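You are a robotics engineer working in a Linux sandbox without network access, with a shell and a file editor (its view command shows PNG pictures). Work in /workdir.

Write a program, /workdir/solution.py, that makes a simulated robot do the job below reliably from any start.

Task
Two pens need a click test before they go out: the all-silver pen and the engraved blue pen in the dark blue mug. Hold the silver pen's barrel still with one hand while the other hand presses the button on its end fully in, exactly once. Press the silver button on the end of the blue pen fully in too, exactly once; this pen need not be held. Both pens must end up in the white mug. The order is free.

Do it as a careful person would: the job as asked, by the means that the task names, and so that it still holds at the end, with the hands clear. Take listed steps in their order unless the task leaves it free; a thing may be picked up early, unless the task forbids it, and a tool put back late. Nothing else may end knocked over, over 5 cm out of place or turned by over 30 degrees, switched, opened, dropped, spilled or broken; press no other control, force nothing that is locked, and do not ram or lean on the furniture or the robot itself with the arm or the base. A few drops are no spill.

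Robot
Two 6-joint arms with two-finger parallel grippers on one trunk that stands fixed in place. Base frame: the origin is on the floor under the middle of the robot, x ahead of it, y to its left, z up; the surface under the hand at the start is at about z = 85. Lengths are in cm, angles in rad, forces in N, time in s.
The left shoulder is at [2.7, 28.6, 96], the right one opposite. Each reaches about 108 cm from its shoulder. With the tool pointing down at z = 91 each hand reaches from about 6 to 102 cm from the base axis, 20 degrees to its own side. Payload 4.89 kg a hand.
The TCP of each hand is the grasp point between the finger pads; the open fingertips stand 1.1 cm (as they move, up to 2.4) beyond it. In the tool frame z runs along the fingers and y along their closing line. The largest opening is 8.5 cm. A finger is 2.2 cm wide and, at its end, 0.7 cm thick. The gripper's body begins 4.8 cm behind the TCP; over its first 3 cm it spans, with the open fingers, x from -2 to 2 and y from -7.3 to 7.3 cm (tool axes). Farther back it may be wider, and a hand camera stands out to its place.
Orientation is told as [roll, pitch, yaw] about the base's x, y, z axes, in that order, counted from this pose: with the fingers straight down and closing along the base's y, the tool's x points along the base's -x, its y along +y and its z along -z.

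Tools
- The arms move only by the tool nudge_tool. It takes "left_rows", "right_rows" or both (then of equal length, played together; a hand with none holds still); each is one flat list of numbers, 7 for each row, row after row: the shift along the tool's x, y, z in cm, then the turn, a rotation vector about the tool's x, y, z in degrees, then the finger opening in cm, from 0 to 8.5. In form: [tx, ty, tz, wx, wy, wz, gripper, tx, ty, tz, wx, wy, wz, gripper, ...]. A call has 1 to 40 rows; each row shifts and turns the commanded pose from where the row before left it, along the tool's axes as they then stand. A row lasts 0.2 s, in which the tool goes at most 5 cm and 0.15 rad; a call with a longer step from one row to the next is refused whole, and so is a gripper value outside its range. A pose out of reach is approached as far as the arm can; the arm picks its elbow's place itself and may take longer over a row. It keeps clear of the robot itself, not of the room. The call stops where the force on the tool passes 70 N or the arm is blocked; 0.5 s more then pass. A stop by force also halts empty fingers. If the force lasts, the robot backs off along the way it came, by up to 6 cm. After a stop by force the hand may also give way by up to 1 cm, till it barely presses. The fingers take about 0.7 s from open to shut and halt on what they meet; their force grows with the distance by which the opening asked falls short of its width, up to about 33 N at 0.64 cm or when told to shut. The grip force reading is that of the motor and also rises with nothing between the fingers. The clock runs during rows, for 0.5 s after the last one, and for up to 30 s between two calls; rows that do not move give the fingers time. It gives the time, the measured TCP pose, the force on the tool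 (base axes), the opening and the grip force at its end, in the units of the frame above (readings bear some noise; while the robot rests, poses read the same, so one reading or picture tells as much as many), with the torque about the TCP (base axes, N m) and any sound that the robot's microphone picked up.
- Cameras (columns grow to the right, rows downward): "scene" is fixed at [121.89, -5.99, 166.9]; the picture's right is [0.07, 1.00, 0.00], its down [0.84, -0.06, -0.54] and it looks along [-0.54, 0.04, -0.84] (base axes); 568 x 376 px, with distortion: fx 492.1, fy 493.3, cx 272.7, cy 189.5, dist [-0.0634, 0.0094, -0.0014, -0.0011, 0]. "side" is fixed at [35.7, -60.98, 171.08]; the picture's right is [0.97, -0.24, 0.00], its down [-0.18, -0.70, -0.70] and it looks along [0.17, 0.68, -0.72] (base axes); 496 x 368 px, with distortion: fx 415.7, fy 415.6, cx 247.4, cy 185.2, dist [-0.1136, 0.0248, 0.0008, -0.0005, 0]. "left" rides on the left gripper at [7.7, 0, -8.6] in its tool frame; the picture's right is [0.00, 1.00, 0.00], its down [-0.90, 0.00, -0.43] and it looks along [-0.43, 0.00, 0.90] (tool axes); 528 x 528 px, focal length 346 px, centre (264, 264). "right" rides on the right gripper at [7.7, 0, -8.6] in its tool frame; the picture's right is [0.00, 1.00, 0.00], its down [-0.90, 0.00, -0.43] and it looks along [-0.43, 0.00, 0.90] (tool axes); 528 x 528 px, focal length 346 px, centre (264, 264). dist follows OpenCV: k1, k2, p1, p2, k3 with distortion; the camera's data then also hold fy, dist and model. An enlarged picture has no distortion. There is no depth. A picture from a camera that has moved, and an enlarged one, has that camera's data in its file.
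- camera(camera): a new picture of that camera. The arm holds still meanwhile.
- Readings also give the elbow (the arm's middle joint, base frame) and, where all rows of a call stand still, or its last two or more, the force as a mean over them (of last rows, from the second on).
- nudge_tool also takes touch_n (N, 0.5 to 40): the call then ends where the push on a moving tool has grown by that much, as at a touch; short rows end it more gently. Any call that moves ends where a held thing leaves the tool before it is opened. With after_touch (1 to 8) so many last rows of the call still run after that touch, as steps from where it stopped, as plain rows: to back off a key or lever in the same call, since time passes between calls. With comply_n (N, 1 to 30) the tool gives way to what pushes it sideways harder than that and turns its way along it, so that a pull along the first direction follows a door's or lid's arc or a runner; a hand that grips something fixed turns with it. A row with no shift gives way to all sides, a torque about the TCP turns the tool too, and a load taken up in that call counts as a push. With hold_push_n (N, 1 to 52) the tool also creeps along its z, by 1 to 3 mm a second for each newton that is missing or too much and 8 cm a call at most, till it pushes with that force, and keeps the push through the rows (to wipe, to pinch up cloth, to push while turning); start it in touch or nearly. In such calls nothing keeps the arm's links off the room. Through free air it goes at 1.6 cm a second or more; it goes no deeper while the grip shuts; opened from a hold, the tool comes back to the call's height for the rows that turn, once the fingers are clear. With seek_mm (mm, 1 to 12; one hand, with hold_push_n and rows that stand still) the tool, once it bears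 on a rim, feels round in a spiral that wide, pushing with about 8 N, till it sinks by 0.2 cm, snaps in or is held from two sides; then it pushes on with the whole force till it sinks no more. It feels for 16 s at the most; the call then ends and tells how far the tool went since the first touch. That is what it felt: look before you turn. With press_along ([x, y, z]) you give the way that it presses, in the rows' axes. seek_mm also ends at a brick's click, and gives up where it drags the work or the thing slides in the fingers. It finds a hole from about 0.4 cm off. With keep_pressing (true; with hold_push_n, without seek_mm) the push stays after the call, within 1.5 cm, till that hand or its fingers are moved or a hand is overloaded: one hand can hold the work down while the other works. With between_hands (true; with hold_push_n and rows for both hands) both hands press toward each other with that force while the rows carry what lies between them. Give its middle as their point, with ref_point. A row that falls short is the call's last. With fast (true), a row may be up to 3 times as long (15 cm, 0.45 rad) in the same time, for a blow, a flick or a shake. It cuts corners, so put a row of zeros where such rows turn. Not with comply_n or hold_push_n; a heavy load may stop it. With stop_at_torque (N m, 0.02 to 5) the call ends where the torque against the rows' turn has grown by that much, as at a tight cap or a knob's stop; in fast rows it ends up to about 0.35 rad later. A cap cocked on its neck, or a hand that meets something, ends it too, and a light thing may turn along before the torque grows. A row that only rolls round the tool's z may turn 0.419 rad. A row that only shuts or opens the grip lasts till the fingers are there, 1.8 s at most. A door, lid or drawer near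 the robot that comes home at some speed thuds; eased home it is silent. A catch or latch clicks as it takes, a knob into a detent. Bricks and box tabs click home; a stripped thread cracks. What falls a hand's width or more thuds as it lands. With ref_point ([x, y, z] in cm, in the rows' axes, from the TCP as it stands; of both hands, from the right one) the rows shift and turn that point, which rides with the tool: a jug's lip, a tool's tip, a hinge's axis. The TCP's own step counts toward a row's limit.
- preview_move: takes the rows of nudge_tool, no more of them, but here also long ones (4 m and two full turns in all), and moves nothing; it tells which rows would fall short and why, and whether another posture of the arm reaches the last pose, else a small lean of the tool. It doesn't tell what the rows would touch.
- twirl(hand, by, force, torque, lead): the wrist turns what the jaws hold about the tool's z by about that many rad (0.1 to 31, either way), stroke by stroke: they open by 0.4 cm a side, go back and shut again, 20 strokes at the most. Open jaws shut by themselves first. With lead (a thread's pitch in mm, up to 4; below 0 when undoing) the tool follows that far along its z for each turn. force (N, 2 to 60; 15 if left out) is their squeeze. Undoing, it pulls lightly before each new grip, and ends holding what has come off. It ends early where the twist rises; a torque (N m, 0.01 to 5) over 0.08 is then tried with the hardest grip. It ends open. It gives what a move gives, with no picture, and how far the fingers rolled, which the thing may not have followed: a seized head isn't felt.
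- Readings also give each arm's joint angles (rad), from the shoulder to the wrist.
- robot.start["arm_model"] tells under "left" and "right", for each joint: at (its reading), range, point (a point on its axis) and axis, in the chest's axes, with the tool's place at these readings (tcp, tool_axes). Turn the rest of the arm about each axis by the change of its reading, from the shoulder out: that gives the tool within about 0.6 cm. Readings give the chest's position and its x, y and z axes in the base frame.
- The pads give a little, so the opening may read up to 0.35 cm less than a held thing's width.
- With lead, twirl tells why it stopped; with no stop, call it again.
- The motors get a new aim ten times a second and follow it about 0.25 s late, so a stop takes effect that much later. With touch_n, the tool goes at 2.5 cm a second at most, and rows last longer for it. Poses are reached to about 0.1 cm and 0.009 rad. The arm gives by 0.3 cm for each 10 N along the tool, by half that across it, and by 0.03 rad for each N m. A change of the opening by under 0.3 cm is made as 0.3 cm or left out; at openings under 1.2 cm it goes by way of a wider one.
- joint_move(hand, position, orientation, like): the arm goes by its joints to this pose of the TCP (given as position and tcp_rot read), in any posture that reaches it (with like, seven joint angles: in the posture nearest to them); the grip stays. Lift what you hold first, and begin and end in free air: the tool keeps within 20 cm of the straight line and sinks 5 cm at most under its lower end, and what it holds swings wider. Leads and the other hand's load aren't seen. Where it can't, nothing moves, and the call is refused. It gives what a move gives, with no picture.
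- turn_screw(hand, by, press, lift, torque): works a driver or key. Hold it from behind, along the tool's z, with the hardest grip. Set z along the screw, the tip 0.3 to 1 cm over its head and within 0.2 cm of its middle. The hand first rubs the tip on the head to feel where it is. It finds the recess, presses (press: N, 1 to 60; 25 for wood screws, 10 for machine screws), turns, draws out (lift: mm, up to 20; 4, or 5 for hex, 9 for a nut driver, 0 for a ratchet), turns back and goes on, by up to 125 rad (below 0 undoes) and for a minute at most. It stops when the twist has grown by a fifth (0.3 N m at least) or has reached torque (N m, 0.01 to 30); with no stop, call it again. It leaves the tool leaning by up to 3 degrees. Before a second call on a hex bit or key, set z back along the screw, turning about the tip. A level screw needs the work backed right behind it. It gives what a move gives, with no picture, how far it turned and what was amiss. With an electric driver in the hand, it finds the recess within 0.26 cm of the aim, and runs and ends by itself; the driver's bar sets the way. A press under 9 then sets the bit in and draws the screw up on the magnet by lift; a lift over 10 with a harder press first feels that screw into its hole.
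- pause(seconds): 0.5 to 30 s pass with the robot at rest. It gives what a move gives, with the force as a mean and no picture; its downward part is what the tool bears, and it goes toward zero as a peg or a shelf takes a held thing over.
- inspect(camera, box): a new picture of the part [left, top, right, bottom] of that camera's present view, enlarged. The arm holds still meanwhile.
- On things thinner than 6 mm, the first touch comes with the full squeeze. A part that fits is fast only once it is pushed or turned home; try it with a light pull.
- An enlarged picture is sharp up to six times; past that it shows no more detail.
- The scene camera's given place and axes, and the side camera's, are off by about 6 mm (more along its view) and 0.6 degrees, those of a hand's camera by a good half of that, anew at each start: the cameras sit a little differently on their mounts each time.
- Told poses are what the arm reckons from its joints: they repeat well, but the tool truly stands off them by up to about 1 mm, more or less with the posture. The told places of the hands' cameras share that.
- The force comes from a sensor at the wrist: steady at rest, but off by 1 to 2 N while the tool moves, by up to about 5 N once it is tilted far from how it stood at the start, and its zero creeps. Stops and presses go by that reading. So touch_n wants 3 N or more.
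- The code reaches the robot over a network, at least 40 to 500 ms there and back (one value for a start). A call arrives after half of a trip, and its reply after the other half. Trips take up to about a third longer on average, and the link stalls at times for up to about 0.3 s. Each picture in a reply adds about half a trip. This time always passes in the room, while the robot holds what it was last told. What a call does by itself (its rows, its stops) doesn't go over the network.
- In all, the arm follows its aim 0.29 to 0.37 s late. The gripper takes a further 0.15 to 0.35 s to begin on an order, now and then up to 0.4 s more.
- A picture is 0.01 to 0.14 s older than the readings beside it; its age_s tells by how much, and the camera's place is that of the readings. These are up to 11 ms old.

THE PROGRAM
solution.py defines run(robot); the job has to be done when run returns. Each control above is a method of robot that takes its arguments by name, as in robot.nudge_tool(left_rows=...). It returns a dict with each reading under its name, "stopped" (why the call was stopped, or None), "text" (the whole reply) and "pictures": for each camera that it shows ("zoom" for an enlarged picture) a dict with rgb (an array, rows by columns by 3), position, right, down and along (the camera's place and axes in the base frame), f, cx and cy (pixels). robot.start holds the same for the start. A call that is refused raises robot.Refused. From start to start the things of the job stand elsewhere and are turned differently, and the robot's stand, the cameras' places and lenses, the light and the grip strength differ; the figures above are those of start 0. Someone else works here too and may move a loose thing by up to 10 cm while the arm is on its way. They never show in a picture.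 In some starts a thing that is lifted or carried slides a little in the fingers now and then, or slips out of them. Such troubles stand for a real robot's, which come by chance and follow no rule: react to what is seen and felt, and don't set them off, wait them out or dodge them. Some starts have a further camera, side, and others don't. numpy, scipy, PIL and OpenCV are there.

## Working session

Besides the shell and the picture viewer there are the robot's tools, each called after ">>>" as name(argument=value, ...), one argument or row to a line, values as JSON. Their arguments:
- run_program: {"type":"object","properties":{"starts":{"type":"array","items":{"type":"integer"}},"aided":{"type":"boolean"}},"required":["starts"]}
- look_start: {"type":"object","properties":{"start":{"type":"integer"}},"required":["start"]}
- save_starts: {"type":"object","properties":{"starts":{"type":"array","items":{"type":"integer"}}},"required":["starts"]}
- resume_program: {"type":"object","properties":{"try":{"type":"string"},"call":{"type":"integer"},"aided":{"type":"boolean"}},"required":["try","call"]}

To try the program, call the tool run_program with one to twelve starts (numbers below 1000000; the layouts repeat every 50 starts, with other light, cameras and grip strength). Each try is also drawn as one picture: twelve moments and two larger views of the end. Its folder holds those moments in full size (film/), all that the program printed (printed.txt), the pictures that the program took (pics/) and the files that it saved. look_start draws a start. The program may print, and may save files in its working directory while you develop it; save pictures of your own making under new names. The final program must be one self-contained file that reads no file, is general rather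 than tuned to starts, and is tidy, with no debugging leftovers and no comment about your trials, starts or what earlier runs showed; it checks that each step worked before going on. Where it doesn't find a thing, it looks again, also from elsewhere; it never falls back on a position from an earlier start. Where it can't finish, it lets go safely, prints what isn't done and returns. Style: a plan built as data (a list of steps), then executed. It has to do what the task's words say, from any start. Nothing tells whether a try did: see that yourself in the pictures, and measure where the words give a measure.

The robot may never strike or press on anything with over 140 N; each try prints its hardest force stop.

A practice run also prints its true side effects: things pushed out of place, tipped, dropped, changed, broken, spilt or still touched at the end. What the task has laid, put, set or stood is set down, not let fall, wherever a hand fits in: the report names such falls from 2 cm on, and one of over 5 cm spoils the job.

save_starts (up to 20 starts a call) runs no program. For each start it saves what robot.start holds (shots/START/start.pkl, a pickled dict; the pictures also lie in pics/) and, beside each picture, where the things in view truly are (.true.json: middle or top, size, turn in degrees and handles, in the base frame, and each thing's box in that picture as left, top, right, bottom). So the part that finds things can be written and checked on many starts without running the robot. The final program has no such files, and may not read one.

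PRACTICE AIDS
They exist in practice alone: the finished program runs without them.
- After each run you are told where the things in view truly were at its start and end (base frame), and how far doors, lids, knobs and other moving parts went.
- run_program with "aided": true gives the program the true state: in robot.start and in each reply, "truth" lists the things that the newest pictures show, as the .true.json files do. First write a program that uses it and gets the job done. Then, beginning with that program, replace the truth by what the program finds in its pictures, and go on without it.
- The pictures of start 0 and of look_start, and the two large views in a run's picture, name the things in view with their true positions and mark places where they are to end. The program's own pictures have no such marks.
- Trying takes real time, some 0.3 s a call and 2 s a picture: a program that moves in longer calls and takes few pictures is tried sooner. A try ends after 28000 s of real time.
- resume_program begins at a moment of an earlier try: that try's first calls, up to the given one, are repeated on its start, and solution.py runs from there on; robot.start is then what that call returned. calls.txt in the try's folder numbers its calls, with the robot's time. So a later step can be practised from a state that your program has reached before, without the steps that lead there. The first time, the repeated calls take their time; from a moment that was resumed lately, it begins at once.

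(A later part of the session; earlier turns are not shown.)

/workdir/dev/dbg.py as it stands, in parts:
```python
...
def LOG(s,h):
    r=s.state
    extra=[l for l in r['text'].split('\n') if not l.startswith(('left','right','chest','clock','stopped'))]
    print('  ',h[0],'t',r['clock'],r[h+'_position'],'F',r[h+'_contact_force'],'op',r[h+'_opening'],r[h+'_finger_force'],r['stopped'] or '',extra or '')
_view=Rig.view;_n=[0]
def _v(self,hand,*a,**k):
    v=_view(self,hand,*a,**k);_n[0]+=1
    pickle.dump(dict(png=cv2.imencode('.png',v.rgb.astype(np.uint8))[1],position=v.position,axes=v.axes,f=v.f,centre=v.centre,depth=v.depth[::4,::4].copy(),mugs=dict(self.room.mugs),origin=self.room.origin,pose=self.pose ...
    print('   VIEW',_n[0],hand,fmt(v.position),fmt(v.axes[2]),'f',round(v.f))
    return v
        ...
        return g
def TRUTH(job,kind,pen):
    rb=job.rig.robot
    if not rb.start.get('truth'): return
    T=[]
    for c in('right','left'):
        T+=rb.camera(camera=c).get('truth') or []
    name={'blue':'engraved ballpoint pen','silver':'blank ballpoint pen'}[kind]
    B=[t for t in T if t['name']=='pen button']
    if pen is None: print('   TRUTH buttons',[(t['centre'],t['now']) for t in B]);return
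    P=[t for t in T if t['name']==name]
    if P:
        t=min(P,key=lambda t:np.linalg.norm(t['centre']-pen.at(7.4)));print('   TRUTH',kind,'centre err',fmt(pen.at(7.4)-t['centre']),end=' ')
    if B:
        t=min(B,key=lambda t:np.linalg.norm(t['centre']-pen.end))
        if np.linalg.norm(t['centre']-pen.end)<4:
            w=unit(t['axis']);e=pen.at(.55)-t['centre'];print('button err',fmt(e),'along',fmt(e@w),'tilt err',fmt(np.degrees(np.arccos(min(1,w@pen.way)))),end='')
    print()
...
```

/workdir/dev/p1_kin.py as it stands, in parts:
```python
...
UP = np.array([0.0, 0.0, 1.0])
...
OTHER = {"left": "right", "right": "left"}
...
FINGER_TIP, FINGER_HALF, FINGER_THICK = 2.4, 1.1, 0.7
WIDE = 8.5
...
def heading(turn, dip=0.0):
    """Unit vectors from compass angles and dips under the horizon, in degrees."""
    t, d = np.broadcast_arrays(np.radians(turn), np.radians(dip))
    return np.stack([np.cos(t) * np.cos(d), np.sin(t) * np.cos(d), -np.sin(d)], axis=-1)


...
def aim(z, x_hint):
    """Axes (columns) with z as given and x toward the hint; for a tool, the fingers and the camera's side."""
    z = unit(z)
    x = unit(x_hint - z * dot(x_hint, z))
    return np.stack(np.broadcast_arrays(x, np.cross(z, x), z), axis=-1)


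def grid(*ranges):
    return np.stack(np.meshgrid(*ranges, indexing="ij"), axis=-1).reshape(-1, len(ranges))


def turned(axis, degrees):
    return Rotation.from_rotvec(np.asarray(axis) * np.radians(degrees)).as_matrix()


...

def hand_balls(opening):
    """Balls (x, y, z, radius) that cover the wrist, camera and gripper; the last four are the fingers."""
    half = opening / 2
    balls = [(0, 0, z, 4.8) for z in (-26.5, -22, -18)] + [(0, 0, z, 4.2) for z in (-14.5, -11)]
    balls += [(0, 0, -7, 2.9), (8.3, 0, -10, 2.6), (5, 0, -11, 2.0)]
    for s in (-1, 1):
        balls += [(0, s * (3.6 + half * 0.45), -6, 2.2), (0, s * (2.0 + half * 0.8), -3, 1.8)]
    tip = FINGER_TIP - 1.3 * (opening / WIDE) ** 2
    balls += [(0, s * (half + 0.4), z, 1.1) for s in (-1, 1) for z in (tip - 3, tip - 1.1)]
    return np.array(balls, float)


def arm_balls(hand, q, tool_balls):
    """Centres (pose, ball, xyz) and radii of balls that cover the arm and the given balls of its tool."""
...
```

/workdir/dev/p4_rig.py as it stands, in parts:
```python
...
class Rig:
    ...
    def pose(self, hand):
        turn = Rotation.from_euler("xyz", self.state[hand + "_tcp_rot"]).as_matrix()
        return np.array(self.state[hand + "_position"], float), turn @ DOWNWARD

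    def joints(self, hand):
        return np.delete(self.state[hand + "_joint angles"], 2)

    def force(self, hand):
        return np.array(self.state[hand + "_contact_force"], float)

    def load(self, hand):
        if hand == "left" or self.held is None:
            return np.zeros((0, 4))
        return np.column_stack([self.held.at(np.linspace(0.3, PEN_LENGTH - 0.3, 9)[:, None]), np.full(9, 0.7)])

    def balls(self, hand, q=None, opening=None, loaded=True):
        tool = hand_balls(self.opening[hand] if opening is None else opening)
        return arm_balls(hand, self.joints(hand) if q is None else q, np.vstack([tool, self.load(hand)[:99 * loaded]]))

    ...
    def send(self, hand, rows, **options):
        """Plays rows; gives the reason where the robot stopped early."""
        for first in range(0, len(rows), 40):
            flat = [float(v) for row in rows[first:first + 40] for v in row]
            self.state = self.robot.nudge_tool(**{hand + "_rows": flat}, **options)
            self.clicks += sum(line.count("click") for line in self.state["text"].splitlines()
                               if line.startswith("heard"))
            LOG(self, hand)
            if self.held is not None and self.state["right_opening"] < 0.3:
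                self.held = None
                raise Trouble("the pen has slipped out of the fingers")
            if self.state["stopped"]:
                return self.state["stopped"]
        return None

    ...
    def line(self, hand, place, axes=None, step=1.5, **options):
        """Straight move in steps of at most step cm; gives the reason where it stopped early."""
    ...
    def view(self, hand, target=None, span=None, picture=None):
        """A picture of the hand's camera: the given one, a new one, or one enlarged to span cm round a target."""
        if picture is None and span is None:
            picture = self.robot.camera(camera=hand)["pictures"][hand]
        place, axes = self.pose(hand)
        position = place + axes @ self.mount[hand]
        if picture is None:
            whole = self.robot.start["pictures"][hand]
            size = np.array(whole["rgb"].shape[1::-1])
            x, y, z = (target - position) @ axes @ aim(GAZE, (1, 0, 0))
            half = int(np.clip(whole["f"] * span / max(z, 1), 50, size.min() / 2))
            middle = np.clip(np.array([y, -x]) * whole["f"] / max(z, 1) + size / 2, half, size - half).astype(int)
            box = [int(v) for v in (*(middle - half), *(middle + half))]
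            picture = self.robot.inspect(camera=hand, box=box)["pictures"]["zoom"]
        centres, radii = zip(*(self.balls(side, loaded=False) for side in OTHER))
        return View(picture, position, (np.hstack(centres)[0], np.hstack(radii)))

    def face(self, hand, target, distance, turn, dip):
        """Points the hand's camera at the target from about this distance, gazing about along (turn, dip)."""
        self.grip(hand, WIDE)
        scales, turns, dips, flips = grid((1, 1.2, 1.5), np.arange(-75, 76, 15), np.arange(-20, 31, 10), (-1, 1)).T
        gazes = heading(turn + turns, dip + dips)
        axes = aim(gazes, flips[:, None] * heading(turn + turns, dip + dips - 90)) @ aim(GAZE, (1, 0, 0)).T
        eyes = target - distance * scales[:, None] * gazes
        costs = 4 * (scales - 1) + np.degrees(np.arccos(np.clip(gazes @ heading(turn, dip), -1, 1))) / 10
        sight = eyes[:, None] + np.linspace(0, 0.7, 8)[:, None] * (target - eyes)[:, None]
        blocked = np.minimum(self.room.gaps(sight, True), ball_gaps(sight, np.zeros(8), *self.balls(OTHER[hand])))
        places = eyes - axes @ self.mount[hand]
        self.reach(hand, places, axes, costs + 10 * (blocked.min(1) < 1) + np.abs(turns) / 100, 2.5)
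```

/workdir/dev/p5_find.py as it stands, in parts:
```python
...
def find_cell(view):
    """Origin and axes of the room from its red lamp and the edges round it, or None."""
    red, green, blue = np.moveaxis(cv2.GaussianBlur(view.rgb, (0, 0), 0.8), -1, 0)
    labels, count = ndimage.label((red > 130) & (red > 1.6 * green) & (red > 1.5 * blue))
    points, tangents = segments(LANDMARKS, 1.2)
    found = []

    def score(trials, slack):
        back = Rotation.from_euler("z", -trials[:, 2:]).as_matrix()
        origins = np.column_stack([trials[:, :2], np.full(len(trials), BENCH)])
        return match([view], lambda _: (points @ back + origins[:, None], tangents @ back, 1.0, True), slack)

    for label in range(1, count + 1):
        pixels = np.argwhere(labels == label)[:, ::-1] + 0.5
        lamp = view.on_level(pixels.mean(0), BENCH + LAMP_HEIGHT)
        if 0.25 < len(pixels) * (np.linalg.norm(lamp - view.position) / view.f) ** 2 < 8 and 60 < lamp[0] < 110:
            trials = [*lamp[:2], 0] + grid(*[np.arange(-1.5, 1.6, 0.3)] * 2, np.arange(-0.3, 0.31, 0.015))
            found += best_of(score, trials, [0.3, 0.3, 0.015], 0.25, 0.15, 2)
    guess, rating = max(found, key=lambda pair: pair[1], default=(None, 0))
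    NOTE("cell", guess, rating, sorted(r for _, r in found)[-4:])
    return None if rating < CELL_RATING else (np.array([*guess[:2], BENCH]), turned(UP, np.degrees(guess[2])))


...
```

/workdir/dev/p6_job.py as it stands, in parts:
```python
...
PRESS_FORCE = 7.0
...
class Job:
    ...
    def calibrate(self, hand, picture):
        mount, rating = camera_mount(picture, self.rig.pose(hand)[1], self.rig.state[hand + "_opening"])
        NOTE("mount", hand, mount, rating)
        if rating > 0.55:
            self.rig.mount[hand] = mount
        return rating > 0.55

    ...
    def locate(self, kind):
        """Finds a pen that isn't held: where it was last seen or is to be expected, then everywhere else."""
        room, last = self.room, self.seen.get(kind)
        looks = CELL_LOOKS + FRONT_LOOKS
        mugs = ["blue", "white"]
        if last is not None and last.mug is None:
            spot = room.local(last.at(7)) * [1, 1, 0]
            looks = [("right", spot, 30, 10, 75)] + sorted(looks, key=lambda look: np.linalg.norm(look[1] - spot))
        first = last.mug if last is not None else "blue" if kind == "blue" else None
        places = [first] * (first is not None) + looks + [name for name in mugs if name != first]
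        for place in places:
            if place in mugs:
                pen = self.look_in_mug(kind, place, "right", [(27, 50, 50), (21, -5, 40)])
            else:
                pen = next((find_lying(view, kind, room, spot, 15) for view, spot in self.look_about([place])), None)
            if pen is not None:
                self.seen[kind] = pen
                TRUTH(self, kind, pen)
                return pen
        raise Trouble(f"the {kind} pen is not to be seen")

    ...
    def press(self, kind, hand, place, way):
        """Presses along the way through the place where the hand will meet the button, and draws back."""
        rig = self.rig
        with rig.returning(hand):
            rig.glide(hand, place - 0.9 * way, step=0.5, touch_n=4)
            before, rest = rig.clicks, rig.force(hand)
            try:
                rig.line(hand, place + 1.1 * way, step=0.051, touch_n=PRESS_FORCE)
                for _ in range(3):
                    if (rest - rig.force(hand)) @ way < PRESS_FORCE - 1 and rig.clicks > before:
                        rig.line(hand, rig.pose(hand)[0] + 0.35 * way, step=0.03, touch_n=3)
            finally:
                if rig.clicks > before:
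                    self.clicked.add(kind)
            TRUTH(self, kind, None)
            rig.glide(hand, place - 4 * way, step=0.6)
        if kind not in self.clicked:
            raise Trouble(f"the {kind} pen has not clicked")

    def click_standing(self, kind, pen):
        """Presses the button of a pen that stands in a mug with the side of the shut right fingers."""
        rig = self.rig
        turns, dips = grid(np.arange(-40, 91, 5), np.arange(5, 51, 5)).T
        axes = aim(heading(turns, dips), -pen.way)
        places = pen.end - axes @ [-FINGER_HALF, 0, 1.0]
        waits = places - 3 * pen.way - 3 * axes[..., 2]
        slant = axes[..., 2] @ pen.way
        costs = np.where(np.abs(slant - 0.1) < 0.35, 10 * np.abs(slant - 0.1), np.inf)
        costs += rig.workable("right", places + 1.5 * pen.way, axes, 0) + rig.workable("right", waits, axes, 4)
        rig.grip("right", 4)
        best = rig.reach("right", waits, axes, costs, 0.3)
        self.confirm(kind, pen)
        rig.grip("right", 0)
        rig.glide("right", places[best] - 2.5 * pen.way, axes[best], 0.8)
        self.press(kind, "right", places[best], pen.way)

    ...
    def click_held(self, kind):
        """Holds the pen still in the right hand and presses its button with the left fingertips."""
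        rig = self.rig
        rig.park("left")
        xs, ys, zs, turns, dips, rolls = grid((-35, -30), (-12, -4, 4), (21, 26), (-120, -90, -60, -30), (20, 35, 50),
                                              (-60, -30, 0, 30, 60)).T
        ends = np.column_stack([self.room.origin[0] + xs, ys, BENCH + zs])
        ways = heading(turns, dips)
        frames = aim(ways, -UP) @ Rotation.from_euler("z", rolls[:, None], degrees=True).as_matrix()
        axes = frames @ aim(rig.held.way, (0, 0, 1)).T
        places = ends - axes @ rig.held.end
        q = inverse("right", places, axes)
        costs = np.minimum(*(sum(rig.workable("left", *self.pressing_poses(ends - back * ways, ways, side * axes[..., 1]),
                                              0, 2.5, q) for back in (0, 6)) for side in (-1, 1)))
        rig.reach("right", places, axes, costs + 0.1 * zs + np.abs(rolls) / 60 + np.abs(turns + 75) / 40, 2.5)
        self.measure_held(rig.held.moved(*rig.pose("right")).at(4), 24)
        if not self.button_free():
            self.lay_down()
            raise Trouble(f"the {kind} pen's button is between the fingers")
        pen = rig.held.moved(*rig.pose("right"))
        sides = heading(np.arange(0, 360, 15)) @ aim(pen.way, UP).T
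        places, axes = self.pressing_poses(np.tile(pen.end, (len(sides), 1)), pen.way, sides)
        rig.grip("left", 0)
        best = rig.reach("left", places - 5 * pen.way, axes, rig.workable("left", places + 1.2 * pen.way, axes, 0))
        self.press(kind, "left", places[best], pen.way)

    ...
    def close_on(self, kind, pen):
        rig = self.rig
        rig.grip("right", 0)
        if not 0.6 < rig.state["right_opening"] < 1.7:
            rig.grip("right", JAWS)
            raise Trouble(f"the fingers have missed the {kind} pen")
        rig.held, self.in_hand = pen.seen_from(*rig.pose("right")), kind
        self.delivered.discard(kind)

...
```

View /workdir/v/f.png

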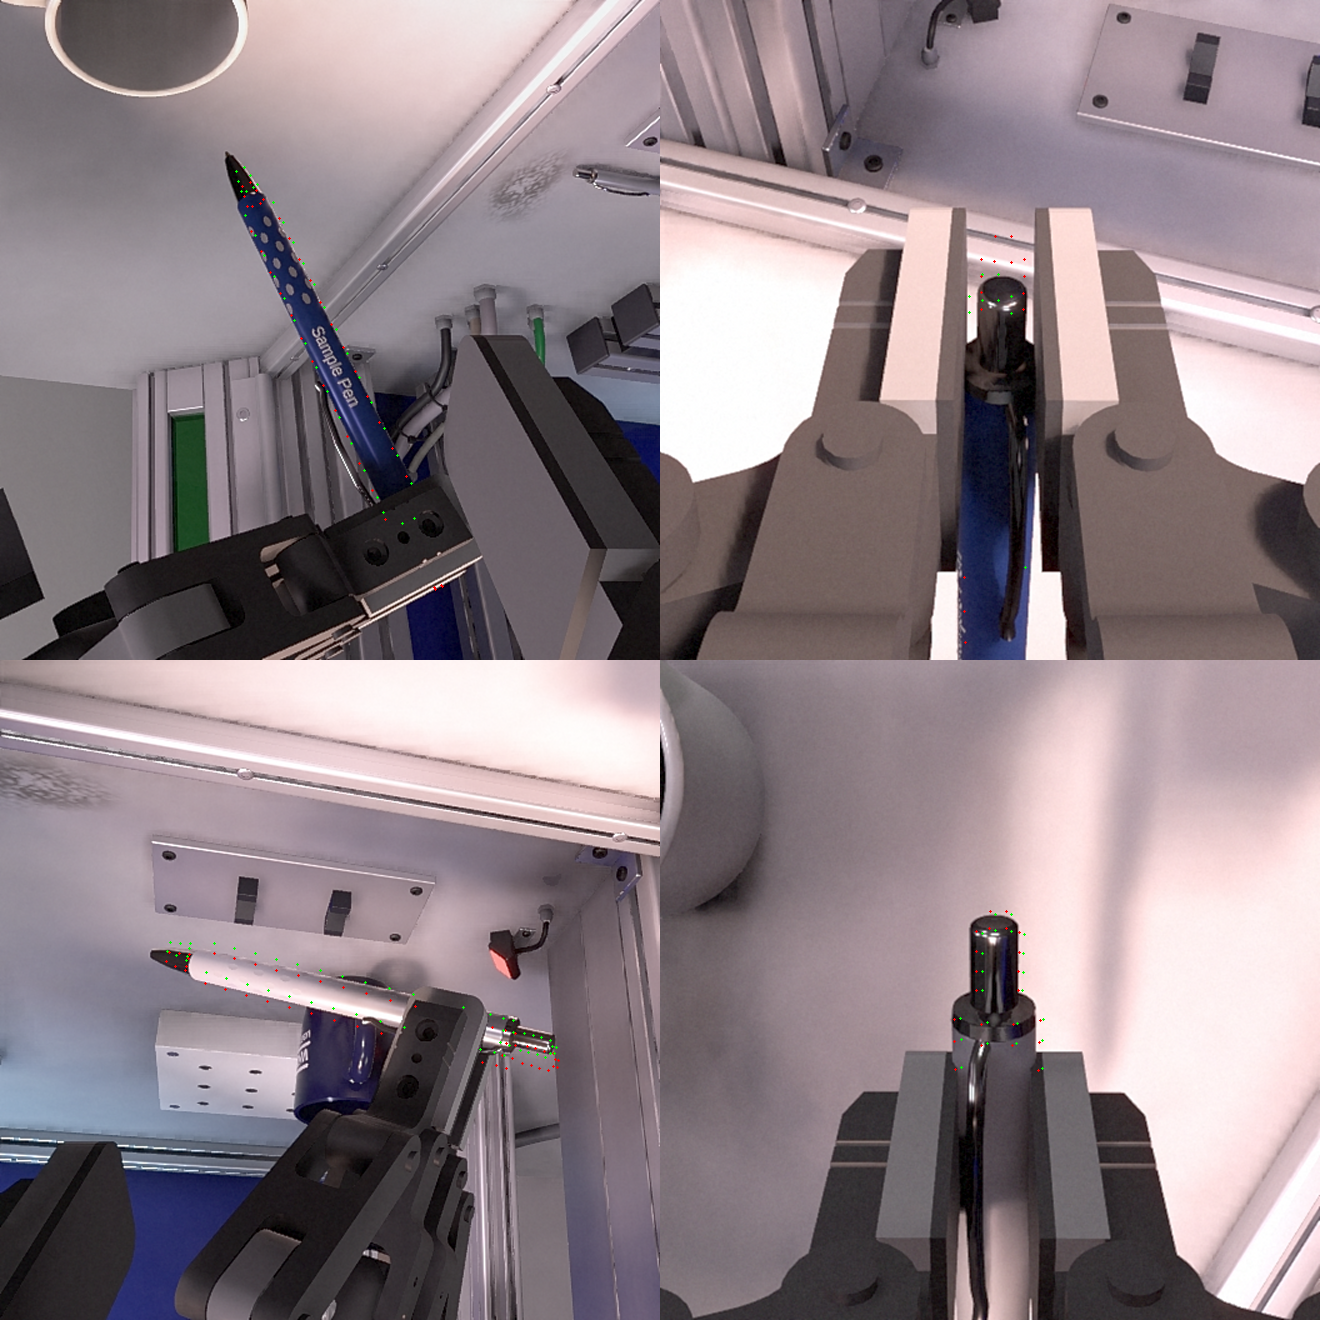

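```bash
cd /workdir; python - <<'E'
def sub(f,a,b):
    s=open(f).read();assert a in s,(f,a);open(f,'w').write(s.replace(a,b))
sub('dev/p1_kin.py','''    tip = FINGER_TIP - 1.3 * (opening / WIDE) ** 2
    balls += [(0, s * (half + 0.4), z, 1.1) for s in (-1, 1) for z in (tip - 3, tip - 1.1)]
    return np.array(balls, float)
''','''    balls += [(0, s * (half + 0.4), fingertip(opening) - z, 1.1) for s in (-1, 1) for z in (3, 1.1)]
    return np.array(balls, float)


def snug_balls(opening):
    """The hand's balls with a closer fit round the fingers, to tell what they hide from a camera."""
    pads = grid((-0.7, 0, 0.7), (opening / 2 + 0.45,), fingertip(opening) - np.arange(0.4, 3.7, 0.6), (0.5,))
    links = grid((0,), (opening / 2 + 0.9,), fingertip(opening) - np.arange(1.2, 5, 0.9), (0.8,))
    return np.vstack([hand_balls(opening)[:-4], pads, links, pads * [1, -1, 1, 1], links * [1, -1, 1, 1]])
''')
sub('dev/p1_kin.py','''def hand_balls(''','''def fingertip(opening):
    return FINGER_TIP - 1.3 * (opening / WIDE) ** 2


def hand_balls(''')
sub('dev/p4_rig.py','''        centres, radii = zip(*(self.balls(side, loaded=False) for side in OTHER))
''','''        centres, radii = zip(*(arm_balls(side, self.joints(side), snug_balls(self.width(side))) for side in OTHER))
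''')
sub('dev/p4_rig.py','''    def load(self''','''    def width(self, hand):
        return self.state[hand + "_opening"]

    def load(self''')
sub('dev/p4_rig.py','self.state["right_opening"]','self.width("right")')
sub('dev/p6_job.py','rig.state["right_opening"]','rig.width("right")')
sub('dev/p6_job.py','self.rig.state[hand + "_opening"]','self.rig.width(hand)')
sub('dev/p4_rig.py','''        scales, turns, dips, flips = grid((1, 1.2, 1.5), np.arange(-75, 76, 15), np.arange(-20, 31, 10), (-1, 1)).T
        gazes = heading(turn + turns, dip + dips)
        axes = aim(gazes, flips[:, None] * heading(turn + turns, dip + dips - 90)) @ aim(GAZE, (1, 0, 0)).T
''','''        scales, turns, dips, rolls = grid((1, 1.2, 1.5), (0, -10, 10, -20, 20, -35, 35, -55, 55, -80, 80),
                                          np.arange(-20, 31, 10), np.arange(0, 360, 30)).T
        gazes = heading(turn + turns, dip + dips)
        axes = rolled(aim(gazes, heading(turn + turns, dip + dips - 90)), rolls) @ aim(GAZE, (1, 0, 0)).T
''')
sub('dev/p1_kin.py','''def turned(axis, degrees):
    return Rotation.from_rotvec(np.asarray(axis) * np.radians(degrees)).as_matrix()
''','''def rolled(axes, degrees):
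    """Axes turned about their own z."""
    return axes @ Rotation.from_rotvec(np.radians(degrees)[..., None] * UP).as_matrix()
''')
sub('dev/p5_find.py','turned(UP, np.degrees(guess[2]))','rolled(np.eye(3), np.degrees(guess[2]))')
sub('dev/p5_find.py','back = Rotation.from_euler("z", -trials[:, 2:]).as_matrix()','back = rolled(np.eye(3), -np.degrees(trials[:, 2]))')
sub('dev/p6_job.py','frames = aim(ways, -UP) @ Rotation.from_euler("z", rolls[:, None], degrees=True).as_matrix()\n        axes = frames @','axes = rolled(aim(ways, -UP), rolls) @')
sub('dev/p6_job.py','[(27, 50, 50), (21, -5, 40)]','[(24, -10, 55), (21, 45, 33)]')
sub('dev/p6_job.py','''            before, rest = rig.clicks, rig.force(hand)
            try:
                rig.line(hand, place + 1.1 * way, step=0.051, touch_n=PRESS_FORCE)
                for _ in range(3):
                    if (rest - rig.force(hand)) @ way < PRESS_FORCE - 1 and rig.clicks > before:
                        rig.line(hand, rig.pose(hand)[0] + 0.35 * way, step=0.03, touch_n=3)
''','''            before, rest = rig.clicks, rig.force(hand)
            try:
                bottomed = rig.line(hand, place + 1.6 * way, step=0.065, touch_n=PRESS_FORCE)
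                if not bottomed and (rig.clicks > before or (rest - rig.force(hand)) @ way > 1.5):
                    rig.line(hand, rig.pose(hand)[0] + 1.2 * way, step=0.06, touch_n=PRESS_FORCE - 2)
''')
sub('dev/p6_job.py','places + 1.5 * pen.way','places + 1.2 * pen.way')
sub('dev/dbg.py',"    print('   VIEW'","    v.n=_n[0]\n    print('   VIEW'")
sub('dev/dbg.py',"def TRUTH(job,kind,pen):",'''_calls=[]
def _pack(a):
    if isinstance(a,View): return ('view',a.n)
    if isinstance(a,Pen): return ('pen',tuple(a))
    if isinstance(a,list): return [_pack(x) for x in a]
    if isinstance(a,Room): return ('room',dict(origin=a.origin,axes=a.axes,mugs=dict(a.mugs),filled=set(a.filled)))
    if isinstance(a,dict): return dict(a)
    return a
def _wrap(name):
    f=globals()[name]
    def g(*a):
        _calls.append(dict(f=name,a=[_pack(x) for x in a],truth=None));pickle.dump(_calls,open('calls.pkl','wb'))
        return f(*a)
    globals()[name]=g
for _f in('find_held','find_standing','find_lying'): _wrap(_f)
def TRUTH(job,kind,pen):''')
sub('dev/dbg.py',"    name={'blue'","    if _calls and _calls[-1]['truth'] is None and pen is not None: _calls[-1].update(truth=T,kind=kind);pickle.dump(_calls,open('calls.pkl','wb'))\n    name={'blue'")
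sub('dev/dbg.py',"r['stopped'] or '',extra","(r['stopped'] or '').replace('the force on the tool changed by as much as was asked; the commanded pose now lies on the row\\'s line, as far along as the tool got','TOUCH'),extra")
E
```

```text
(no output)
```

>>> run_program(
  starts=[1,3,9,10,11,12],
  aided=true,
)

```text
start 1: the program ran to its end; ended at 260 s after 118 calls; force stops 0; side effects: none; picture: runs/011_start1/film.png
truly, at the start (base frame, cm): blank ballpoint pen middle [73.7, -8.2, 85.7], turned 90.0 degrees; pen button middle [66.8, -8.1, 85.5], slid to -0.0 (shut 0.0, open 0.5); mug middle [31.5, 4.7, 89.7], turned 124.0 degrees; pen button middle [87.1, 6.5, 97.0], slid to -0.0 (shut 0.0, open 0.5); engraved ballpoint pen middle [85.1, 9.3, 91.1], turned 31.0 degrees; narrow hinged door middle [52.9, -44.9, 132.1], turned to 125.0 degrees (shut 0.0, open 127.0); side hatch middle [84.9, 24.3, 133.6], slid to 28.9 (shut 0.0, open 28.9)
truly, at the end (base frame, cm): blank ballpoint pen middle [73.7, -8.2, 85.7], turned 90.0 degrees; pen button middle [66.8, -8.1, 85.5], slid to -0.0 (shut 0.0, open 0.5); mug middle [31.5, 4.7, 89.7], turned 124.0 degrees; pen button middle [36.7, 4.6, 96.6], slid to -0.0 (shut 0.0, open 0.5); engraved ballpoint pen middle [32.8, 3.8, 91.0], turned -80.0 degrees; mug middle [83.1, 10.0, 90.2], turned -89.0 degrees; aluminium name plate middle [73.5, 34.5, 85.1], turned -2.0 degrees; blank ballpoint pen middle [59.9, 40.4, 86.2], turned 90.0 degrees; blank ballpoint pen middle [59.9, 43.5, 86.2], turned -90.0 degrees; pen tray middle [60.5, 45.0, 85.5], turned -90.0 degrees; aluminium name plate middle [83.0, 34.5, 85.1], turned 1.0 degrees; blank ballpoint pen middle [59.9, 46.4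, 86.2], turned 90.0 degrees; emergency stop middle [79.3, 45.5, 102.7], slid to 0.0 (shut 0.0, open 0.8); start button middle [81.4, 45.5, 92.1], slid to -0.0 (shut 0.0, open 0.5); aluminium name plate middle [92.5, 34.5, 85.1], turned 4.0 degrees
truly, parts that move: pen button slides from 0 (shut) to 5 (open) mm: -0 at the start, -0 to 4.8 on the way, -0 at the end; narrow hinged door turns from 0 (shut) to 127 (open) degrees: 125 at the start, 125 to 125 on the way, 125 at the end; side hatch slides from 0 (shut) to 289 (open) mm: 289 at the start, 289 to 289 on the way, 289 at the end; emergency stop slides from 0 (shut) to 8 (open) mm: 0 at the start, 0 to 0 on the way, 0 at the end; start button slides from 0 (shut) to 5 (open) mm: -0 at the start, -0 to -0 on the way, -0 at the end
clicks 1 cpu 29 ["take the silver pen: stopped in row 4 (right hand): the force on the tool changed by as much as was asked; the commanded pose now lies on the row's li", 'take the silver pen: the silver pen lies otherwise than it seemed', 'take the silver pen: the silver pen lies otherwise than it seemed', 'take the silver pen: the silver pen has left its place', 'Not done: take the silver pen']

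start 3: the program ran to its end; ended at 233 s after 108 calls; force stops 0; side effects: none; picture: runs/011_start3/film.png
truly, at the start (base frame, cm): blank ballpoint pen middle [88.7, -23.1, 85.7], turned 90.0 degrees; mug middle [63.0, -13.1, 89.7], turned -72.0 degrees; engraved ballpoint pen middle [100.1, -5.7, 91.1], turned 31.0 degrees; narrow hinged door middle [67.9, -59.9, 132.1], turned to 125.0 degrees (shut 0.0, open 127.0)
truly, at the end (base frame, cm): blank ballpoint pen middle [88.7, -23.1, 85.7], turned 90.0 degrees; mug middle [63.0, -13.1, 89.7], turned -72.0 degrees; pen button middle [66.0, -8.6, 97.6], slid to -0.0 (shut 0.0, open 0.5); engraved ballpoint pen middle [63.8, -11.0, 91.6], turned 61.0 degrees; narrow hinged door middle [67.9, -59.9, 132.1], turned to 125.0 degrees (shut 0.0, open 127.0)
truly, parts that move: narrow hinged door turns from 0 (shut) to 127 (open) degrees: 125 at the start, 125 to 125 on the way, 125 at the end; side hatch slides from 0 (shut) to 289 (open) mm: 289 at the start, 289 to 289 on the way, 289 at the end; pen button slides from 0 (shut) to 5 (open) mm: -0 at the start, -0 to 4.8 on the way, -0 at the end; start button slides from 0 (shut) to 5 (open) mm: -0 at the start, -0 to -0 on the way, -0 at the end
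clicks 1 cpu 25 ["take the silver pen: stopped in row 4 (right hand): the force on the tool changed by as much as was asked; the commanded pose now lies on the row's li", 'take the silver pen: the silver pen lies otherwise than it seemed', 'take the silver pen: no clear pose for the right arm', 'take the silver pen: no clear pose for the right arm', 'Not done: take the silver pen']

start 9: the program ran to its end; ended at 215 s after 107 calls; force stops 0; side effects: none; picture: runs/011_start9/film.png
truly, at the start (base frame, cm): blank ballpoint pen middle [88.7, -23.1, 85.7], turned 90.0 degrees; mug middle [50.7, -33.9, 89.7], turned 119.0 degrees; engraved ballpoint pen middle [100.1, -5.7, 91.1], turned 31.0 degrees; narrow hinged door middle [67.9, -59.9, 132.1], turned to 125.0 degrees (shut 0.0, open 127.0)
truly, at the end (base frame, cm): blank ballpoint pen middle [88.7, -23.1, 85.7], turned 90.0 degrees; pen button middle [81.8, -23.1, 85.5], slid to -0.0 (shut 0.0, open 0.5); mug middle [50.7, -33.9, 89.7], turned 119.0 degrees; engraved ballpoint pen middle [51.9, -35.4, 91.1], turned 54.0 degrees; narrow hinged door middle [67.9, -59.9, 132.1], turned to 125.0 degrees (shut 0.0, open 127.0)
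truly, parts that move: narrow hinged door turns from 0 (shut) to 127 (open) degrees: 125 at the start, 125 to 125 on the way, 125 at the end; side hatch slides from 0 (shut) to 289 (open) mm: 289 at the start, 289 to 289 on the way, 289 at the end; pen button slides from 0 (shut) to 5 (open) mm: -0 at the start, -0 to 4.6 on the way, -0 at the end; emergency stop slides from 0 (shut) to 8 (open) mm: 0 at the start, 0 to 0 on the way, 0 at the end; start button slides from 0 (shut) to 5 (open) mm: -0 at the start, -0 to -0 on the way, -0 at the end
clicks 1 cpu 26 ['take the silver pen: the silver pen lies otherwise than it seemed', 'take the silver pen: no clear pose for the right arm', 'take the silver pen: no clear pose for the right arm', 'take the silver pen: no clear pose for the right arm', 'Not done: take the silver pen']

start 10: the program ran to its end; ended at 216 s after 103 calls; force stops 0; side effects: none; picture: runs/011_start10/film.png
truly, at the start (base frame, cm): blank ballpoint pen middle [88.7, -23.2, 85.7], turned 90.0 degrees; mug middle [63.1, -28.0, 89.7], turned 86.0 degrees; pen button middle [102.1, -8.5, 97.0], slid to -0.0 (shut 0.0, open 0.5); engraved ballpoint pen middle [100.1, -5.7, 91.1], turned 31.0 degrees; narrow hinged door middle [67.9, -59.9, 132.1], turned to 125.0 degrees (shut 0.0, open 127.0)
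truly, at the end (base frame, cm): blank ballpoint pen middle [88.7, -23.2, 85.7], turned 90.0 degrees; pen button middle [81.8, -23.1, 85.5], slid to -0.0 (shut 0.0, open 0.5); mug middle [63.1, -28.0, 89.7], turned 86.0 degrees; engraved ballpoint pen middle [64.0, -29.0, 91.6], turned 61.0 degrees; narrow hinged door middle [67.9, -59.9, 132.1], turned to 125.0 degrees (shut 0.0, open 127.0)
truly, parts that move: pen button slides from 0 (shut) to 5 (open) mm: -0 at the start, -0 to 4.7 on the way, -0 at the end; narrow hinged door turns from 0 (shut) to 127 (open) degrees: 125 at the start, 125 to 125 on the way, 125 at the end; side hatch slides from 0 (shut) to 289 (open) mm: 289 at the start, 289 to 289 on the way, 289 at the end; start button slides from 0 (shut) to 5 (open) mm: -0 at the start, -0 to -0 on the way, -0 at the end
clicks 1 cpu 23 ['take the silver pen: the silver pen lies otherwise than it seemed', 'take the silver pen: no clear pose for the right arm', 'take the silver pen: no clear pose for the right arm', 'take the silver pen: no clear pose for the right arm', 'Not done: take the silver pen']

start 11: the program ran to its end; ended at 307 s after 131 calls; force stops 0; side effects: none; picture: runs/011_start11/film.png
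truly, at the start (base frame, cm): blank ballpoint pen middle [83.7, -18.1, 85.7], turned 90.0 degrees; mug middle [41.9, -20.3, 89.7], turned -97.0 degrees; pen button middle [97.1, -3.4, 97.0], slid to -0.0 (shut 0.0, open 0.5); engraved ballpoint pen middle [95.1, -0.7, 91.1], turned 31.0 degrees; narrow hinged door middle [62.9, -54.9, 132.1], turned to 125.0 degrees (shut 0.0, open 127.0)
truly, at the end (base frame, cm): blank ballpoint pen middle [83.7, -18.1, 85.7], turned 90.0 degrees; pen button middle [76.8, -18.1, 85.5], slid to -0.0 (shut 0.0, open 0.5); mug middle [41.9, -20.3, 89.7], turned -97.0 degrees; pen button middle [45.8, -20.8, 96.6], slid to -0.0 (shut 0.0, open 0.5); engraved ballpoint pen middle [42.3, -19.1, 91.0], turned 63.0 degrees; mug middle [93.1, 0.0, 90.2], turned -89.0 degrees
truly, parts that move: pen button slides from 0 (shut) to 5 (open) mm: -0 at the start, -0 to 4.7 on the way, -0 at the end; narrow hinged door turns from 0 (shut) to 127 (open) degrees: 125 at the start, 125 to 125 on the way, 125 at the end; side hatch slides from 0 (shut) to 289 (open) mm: 289 at the start, 289 to 289 on the way, 289 at the end; start button slides from 0 (shut) to 5 (open) mm: -0 at the start, -0 to -0 on the way, -0 at the end; reset button slides from 0 (shut) to 5 (open) mm: -0 at the start, -0 to -0 on the way, -0 at the end
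clicks 1 cpu 30 ['click the blue pen: the blue mug has left its place', 'click the blue pen: the blue mug has left its place', 'take the silver pen: the silver pen has left its place', 'take the silver pen: the silver pen has left its place', 'take the silver pen: no clear pose for the right arm', 'take the silver pen: the silver pen has left its place', 'Not done: take the silver pen']

start 12: the program ran to its end; ended at 225 s after 115 calls; force stops 0; side effects: none; picture: runs/011_start12/film.png
truly, at the start (base frame, cm): blank ballpoint pen middle [83.7, -18.2, 85.7], turned 90.0 degrees; pen button middle [76.8, -18.1, 85.5], slid to -0.0 (shut 0.0, open 0.5); mug middle [40.2, -9.9, 89.7], turned -110.0 degrees; engraved ballpoint pen middle [95.1, -0.7, 91.1], turned 31.0 degrees; narrow hinged door middle [62.9, -54.9, 132.1], turned to 125.0 degrees (shut 0.0, open 127.0)
truly, at the end (base frame, cm): blank ballpoint pen middle [83.7, -18.2, 85.7], turned 90.0 degrees; pen button middle [76.8, -18.1, 85.5], slid to -0.0 (shut 0.0, open 0.5); mug middle [40.2, -9.9, 89.7], turned -110.0 degrees; mug middle [93.1, 0.0, 90.2], turned -89.0 degrees
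truly, parts that move: pen button slides from 0 (shut) to 5 (open) mm: -0 at the start, -0 to 4.8 on the way, -0 at the end; narrow hinged door turns from 0 (shut) to 127 (open) degrees: 125 at the start, 125 to 125 on the way, 125 at the end; side hatch slides from 0 (shut) to 289 (open) mm: 289 at the start, 289 to 289 on the way, 289 at the end; start button slides from 0 (shut) to 5 (open) mm: -0 at the start, -0 to -0 on the way, -0 at the end; reset button slides from 0 (shut) to 5 (open) mm: -0 at the start, -0 to -0 on the way, -0 at the end
clicks 1 cpu 27 ["take the silver pen: stopped in row 5 (right hand): the force on the tool changed by as much as was asked; the commanded pose now lies on the row's li", 'take the silver pen: the silver pen lies otherwise than it seemed', "take the silver pen: stopped in row 4 (right hand): the force on the tool changed by as much as was asked; the commanded pose now lies on the row's li", 'take the silver pen: no clear pose for the right arm', 'Not done: take the silver pen']
```

```bash
cd /workdir; for s in 1 9 11; do echo "== $s"; grep -h "TRUTH\|click\]\|click'\|grasp depth\|^take\|^click" runs/011_start$s/log.txt | cut -c1-170 | head -16; done; sed -n '/STEP take the silver/,/^take/p' runs/011_start9/log.txt | grep -v ^kind | cut -c1-150 | awk 'NR<22'; grep -B3 -A3 "^click the" runs/011_start11/log.txt | cut -c1-130 | head -12
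```

```text
== 1
   TRUTH blue centre err [0.34, 0.26, -0.15] button err [0.17, 0.09, -0.16] along 0.131 tilt err 1.079
   r t 55.0 [86.77, 6.18, 98.19] F [-0.6, -0.8, 5.2] op 0.0 23.8 stopped in row 33 (right hand): TOUCH ['heard: click']
   TRUTH buttons [([86.9, 6.8, 96.5], 0.48), ([86.9, 6.8, 96.5], 0.47)]
   TRUTH blue centre err [0.5, 0.12, -0.16] button err [0.2, -0.0, -0.15] along 0.076 tilt err 1.230
grasp depth 0.700 -10.000 25.000
   TRUTH blue centre err [0.11, 0.22, -0.22] button err [0.08, -0.0, -0.19] along 0.158 tilt err 0.771
   TRUTH blue centre err [0.15, 0.16, -0.2] button err [0.14, 0.07, -0.15] along 0.105 tilt err 0.703
   TRUTH blue centre err [0.19, -0.39, -0.03] button err [-0.07, -0.05, 0.05] along 0.001 tilt err 1.259
   TRUTH silver centre err [-14.25, 7.99, -0.2] 
   TRUTH silver centre err [-16.03, 7.99, -0.2] 
take the silver pen: stopped in row 4 (right hand): the force on the tool changed by as much as was asked; the commanded pose now lies on the row's line, as far along as 
   TRUTH silver centre err [-16.48, 5.62, -0.2] 
   TRUTH silver centre err [-16.43, 6.34, -0.2] 
take the silver pen: the silver pen lies otherwise than it seemed
   TRUTH silver centre err [-16.52, 1.31, -0.2] 
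   TRUTH silver centre err [-15.67, 2.28, -0.2] 
== 9
   TRUTH blue centre err [0.34, 0.0, 0.01] button err [0.01, -0.16, 0.1] along -0.159 tilt err 1.036
   r t 55.4 [101.52, -8.99, 98.2] F [4.2, 0.7, 3.7] op 0.0 15.3 stopped in row 37 (right hand): TOUCH ['heard: click']
   TRUTH buttons [([101.9, -8.2, 96.5], 0.46), ([101.9, -8.2, 96.5], 0.45)]
   TRUTH blue centre err [0.33, -0.04, 0.05] button err [-0.06, -0.13, 0.1] along -0.131 tilt err 1.496
grasp depth 0.900 -5.000 25.000
   TRUTH blue centre err [0.04, 0.15, 0.68] button err [-0.4, -0.4, 0.84] along -0.632 tilt err 3.403
   TRUTH blue centre err [0.09, 0.12, 0.62] button err [-0.26, -0.35, 0.87] along -0.653 tilt err 3.592
   TRUTH blue centre err [0.31, 0.1, -0.14] button err [0.02, -0.1, 0.08] along -0.019 tilt err 1.972
   TRUTH silver centre err [-13.82, -5.16, -0.2] 
   TRUTH silver centre err [-13.79, -7.18, -0.2] 
take the silver pen: the silver pen lies otherwise than it seemed
   TRUTH silver centre err [-13.18, -21.03, -0.2] 
take the silver pen: no clear pose for the right arm
   TRUTH silver centre err [-14.25, -19.61, -0.2] 
take the silver pen: no clear pose for the right arm
   TRUTH silver centre err [-13.3, -23.05, -0.2] 
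== 11
click the blue pen: the blue mug has left its place
click the blue pen: the blue mug has left its place
   TRUTH blue centre err [0.27, 0.12, -0.16] button err [0.07, -0.04, -0.1] along 0.052 tilt err 0.241
   r t 118.6 [96.71, -3.87, 98.22] F [0.0, -2.3, 2.9] op 0.0 19.0 stopped in row 32 (right hand): TOUCH ['heard: click']
   TRUTH buttons [([96.9, -3.2, 96.5], 0.47), ([96.9, -3.2, 96.5], 0.47)]
   TRUTH blue centre err [0.34, 0.14, -0.11] button err [0.09, 0.0, -0.16] along 0.114 tilt err 0.830
grasp depth 0.600 -10.000 25.000
   TRUTH blue centre err [0.05, -0.2, -0.17] button err [0.0, -0.15, -0.21] along 0.192 tilt err 1.814
   TRUTH blue centre err [0.03, -0.19, -0.22] button err [-0.0, -0.13, -0.19] along 0.166 tilt err 1.976
   TRUTH blue centre err [0.25, 0.08, -0.01] button err [0.0, 0.06, 0.17] along -0.120 tilt err 2.578
   TRUTH silver centre err [-13.44, 5.39, -0.2] 
take the silver pen: the silver pen has left its place
   TRUTH silver centre err [-15.41, -5.91, -0.2] 
take the silver pen: the silver pen has left its place
   TRUTH silver centre err [-13.1, -18.83, -0.2] 
take the silver pen: no clear pose for the right arm
STEP take the silver pen
   l t 163.8 [35.99, 24.0, 120.12] F [0.0, 0.0, -0.2] op 8.53 0.2  
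   r t 165.6 [32.95, -27.04, 119.97] F [-0.2, 0.0, -0.2] op 8.48 0.1  
   r t 172.2 [80.93, -24.72, 103.37] F [2.3, 0.9, 1.0] op 8.48 0.1  
   VIEW 23 right [80.66, -23.04, 114.14] [0.25, 0.05, -0.97] f 346
lying Pen([74.7, -20.38, 85.5],[0.037, -0.999, 0.0],None) 0.555 -0.052
lying Pen([74.94, -34.64, 85.5],[-0.013, 1.0, 0.0],None) 0.524 0.132
lying Pen([75.0, -35.66, 85.5],[-0.016, 1.0, 0.0],None) 0.546 0.195
lying Pen([74.7, -21.9, 85.5],[0.028, -1.0, 0.0],None) 0.356 -0.194
lying Pen([74.95, -35.46, 85.5],[-0.013, 1.0, 0.0],None) 0.546 0.187
lying Pen([74.7, -20.38, 85.5],[0.037, -0.999, 0.0],None) 0.554 -0.047
lying Pen([74.98, -17.95, 85.5],[-0.019, -1.0, 0.0],None) 0.533 0.100
lying Pen([74.66, -31.59, 85.5],[0.03, 1.0, 0.0],None) 0.368 -0.108
lying Pen([75.07, -17.21, 85.5],[-0.026, -1.0, 0.0],None) 0.526 -0.025
lying Pen([74.65, -31.0, 85.5],[0.045, 0.999, 0.0],None) 0.341 -0.005
lying Pen([75.55, -16.39, 85.5],[-0.07, -0.998, 0.0],None) 0.463 -0.219
lying Pen([74.64, -29.75, 85.5],[0.114, 0.994, 0.0],None) 0.273 0.251
lying Pen([75.96, -32.47, 85.5],[-0.101, 0.995, 0.0],None) 0.338 -0.327
lying Pen([74.67, -18.97, 85.5],[0.037, -0.999, 0.0],None) 0.547 0.055
lying Pen([95.14, -23.39, 85.5],[-0.999, -0.049, 0.0],None) 0.325 -0.908
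lying Pen([81.26, -24.31, 85.5],[0.998, 0.07, 0.0],None) 0.357 0.771
mug blue [95.05, 0.0] 0.559 [57.16999816894531, 52.63999938964844, 71.11000061035156] 106.000
mug blue [102.01, -2.31] 0.218 [200.63999938964844, 173.61000061035156, 176.16000366210938] 106.000
mug blue [89.44, -4.8] 0.189 [129.24000549316406, 106.97000122070312, 112.1500015258789] 106.000
click the blue pen: the blue mug has left its place
STEP click the blue pen
   r t 34.7 [71.02, -10.12, 112.06] F [-0.6, -0.7, 0.3] op 8.52 0.1  
   VIEW 7 right [63.84, -16.33, 118.75] [0.64, 0.3, -0.71] f 346
--
mug blue [95.02, -0.01] 0.578 [61.15999984741211, 54.63999938964844, 65.2699966430664] 104.000
mug blue [101.95, -2.32] 0.223 [183.91000366210938, 164.83999633789062, 168.36000061035156] 104.000
mug blue [89.45, -5.0] 0.175 [124.98999786376953, 104.02999877929688, 106.47000122070312] 104.000
click the blue pen: the blue mug has left its place
```

```bash
cd /workdir; cut -c1-200 runs/006_start0/printed.txt | head -50; grep -B3 "heard" runs/011_start9/log.txt | cut -c1-120
```

```text
l t 2.7 [54.97, 8.03, 112.01] F [0.3, 0.9, 0.9] op 8.53 0.2  
r t 4.2 [48.01, -19.93, 109.96] F [0.8, 0.7, -0.4] op 8.53 0.1  
r t 6.1 [66.03, -12.98, 100.03] F [-0.6, 0.6, 0.5] op 8.53 0.1  
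r t 11.4 [71.95, -10.06, 106.0] F [-1.9, 1.7, 0.6] op 0.0 26.5  
r t 14.0 [97.57, -0.65, 101.65] F [-1.7, 2.0, 0.6] op 0.0 26.2  
r t 15.1 [96.99, 0.34, 99.46] F [-2.1, 2.2, 1.1] op 0.0 26.7  
    pen button [97.1, 1.6, 97.0] [-0.26, 0.42, -0.87] -0.0  
r t 16.9 [97.03, 0.32, 99.34] F [-2.1, 2.0, 0.9] op 0.0 27.4  
   s 0.431 f -0.6
r t 18.4 [97.01, 0.42, 99.23] F [-1.9, 1.6, 1.3] op 0.0 26.3  
   s 0.288 f -0.03
r t 19.8 [96.93, 0.41, 99.14] F [-2.4, 1.8, 1.0] op 0.0 26.2  
   s 0.193 f -0.51
r t 21.3 [96.93, 0.41, 99.14] F [-2.0, 1.9, 0.9] op 0.0 26.4  
   s 0.193 f -0.53
r t 22.8 [96.92, 0.52, 99.06] F [-1.6, 1.4, 0.7] op 0.0 26.3  
   s 0.075 f -0.39
r t 24.3 [96.83, 0.52, 98.97] F [-1.7, 1.3, 0.7] op 0.0 26.8  
   s -0.027 f -0.38
r t 25.8 [96.84, 0.61, 98.87] F [-1.3, 1.2, 2.0] op 0.0 23.0  
   s -0.149 f 0.9
r t 27.2 [96.84, 0.6, 98.79] F [-1.7, 1.6, 2.0] op 0.0 22.9  
   s -0.214 f 0.63
r t 28.8 [96.84, 0.66, 98.72] F [-1.5, 1.1, 2.4] op 0.0 23.2  
   s -0.3 f 1.24
r t 30.2 [96.76, 0.66, 98.65] F [-1.2, 0.7, 2.7] op 0.0 23.2  
   s -0.382 f 1.74
r t 31.7 [96.74, 0.74, 98.61] F [-1.1, -0.1, 3.4] op 0.0 23.0  ['heard: click']
   s -0.456 f 2.71
r t 33.2 [96.76, 0.79, 98.53] F [-0.3, -0.2, 3.2] op 0.0 22.9  
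   s -0.541 f 2.79
r t 34.7 [96.69, 0.79, 98.49] F [-0.3, -0.5, 4.6] op 0.0 22.6  
   s -0.594 f 4.13
r t 36.1 [96.71, 0.81, 98.48] F [-0.3, -0.9, 5.5] op 0.0 23.0  
   s -0.606 f 5.08
r t 37.6 [96.64, 0.81, 98.44] F [0.1, -1.3, 6.3] op 0.0 23.1  
   s -0.659 f 6.05
r t 39.1 [96.64, 0.81, 98.44] F [0.4, -1.3, 6.1] op 0.0 23.4  
   s -0.659 f 5.95
    pen button [76.8, -13.1, 85.5] [1.0, 0.0, 0.0] -0.0  
    pen button [96.8, 1.9, 96.5] [-0.26, 0.44, -0.86] 0.5  
    engraved ballpoint pen [95.0, 4.5, 91.0]   31 30.0
r t 41.2 [97.4, -0.27, 100.71] F [-2.2, 2.0, 0.1] op 0.0 26.7  
    pen button [76.8, -13.1, 85.5] [1.0, 0.0, 0.0] -0.0  
    pen button [96.9, 1.6, 96.9] [-0.26, 0.44, -0.86] -0.0  
    engraved ballpoint pen [95.0, 4.5, 91.0]   31 30.0
r t 42.8 [97.4, -0.27, 100.72] F [-2.1, 1.8, 0.1] op 2.6 0.0  
    pen button [76.8, -13.1, 85.5] [1.0, 0.0, 0.0] -0.0  
    pen button [96.9, 1.6, 96.9] [-0.26, 0.44, -0.86] -0.0  
   r t 44.6 [99.65, -10.85, 102.46] F [3.6, 1.6, 1.0] op 0.0 20.2  
   r t 46.0 [102.25, -10.31, 101.05] F [3.0, 1.4, 1.2] op 0.0 20.7  
   r t 47.5 [101.89, -9.71, 99.73] F [4.0, 1.6, 1.5] op 0.0 20.0  
   r t 55.4 [101.52, -8.99, 98.2] F [4.2, 0.7, 3.7] op 0.0 15.3 stopped in row 37 (right hand): TOUCH ['heard: click']
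```

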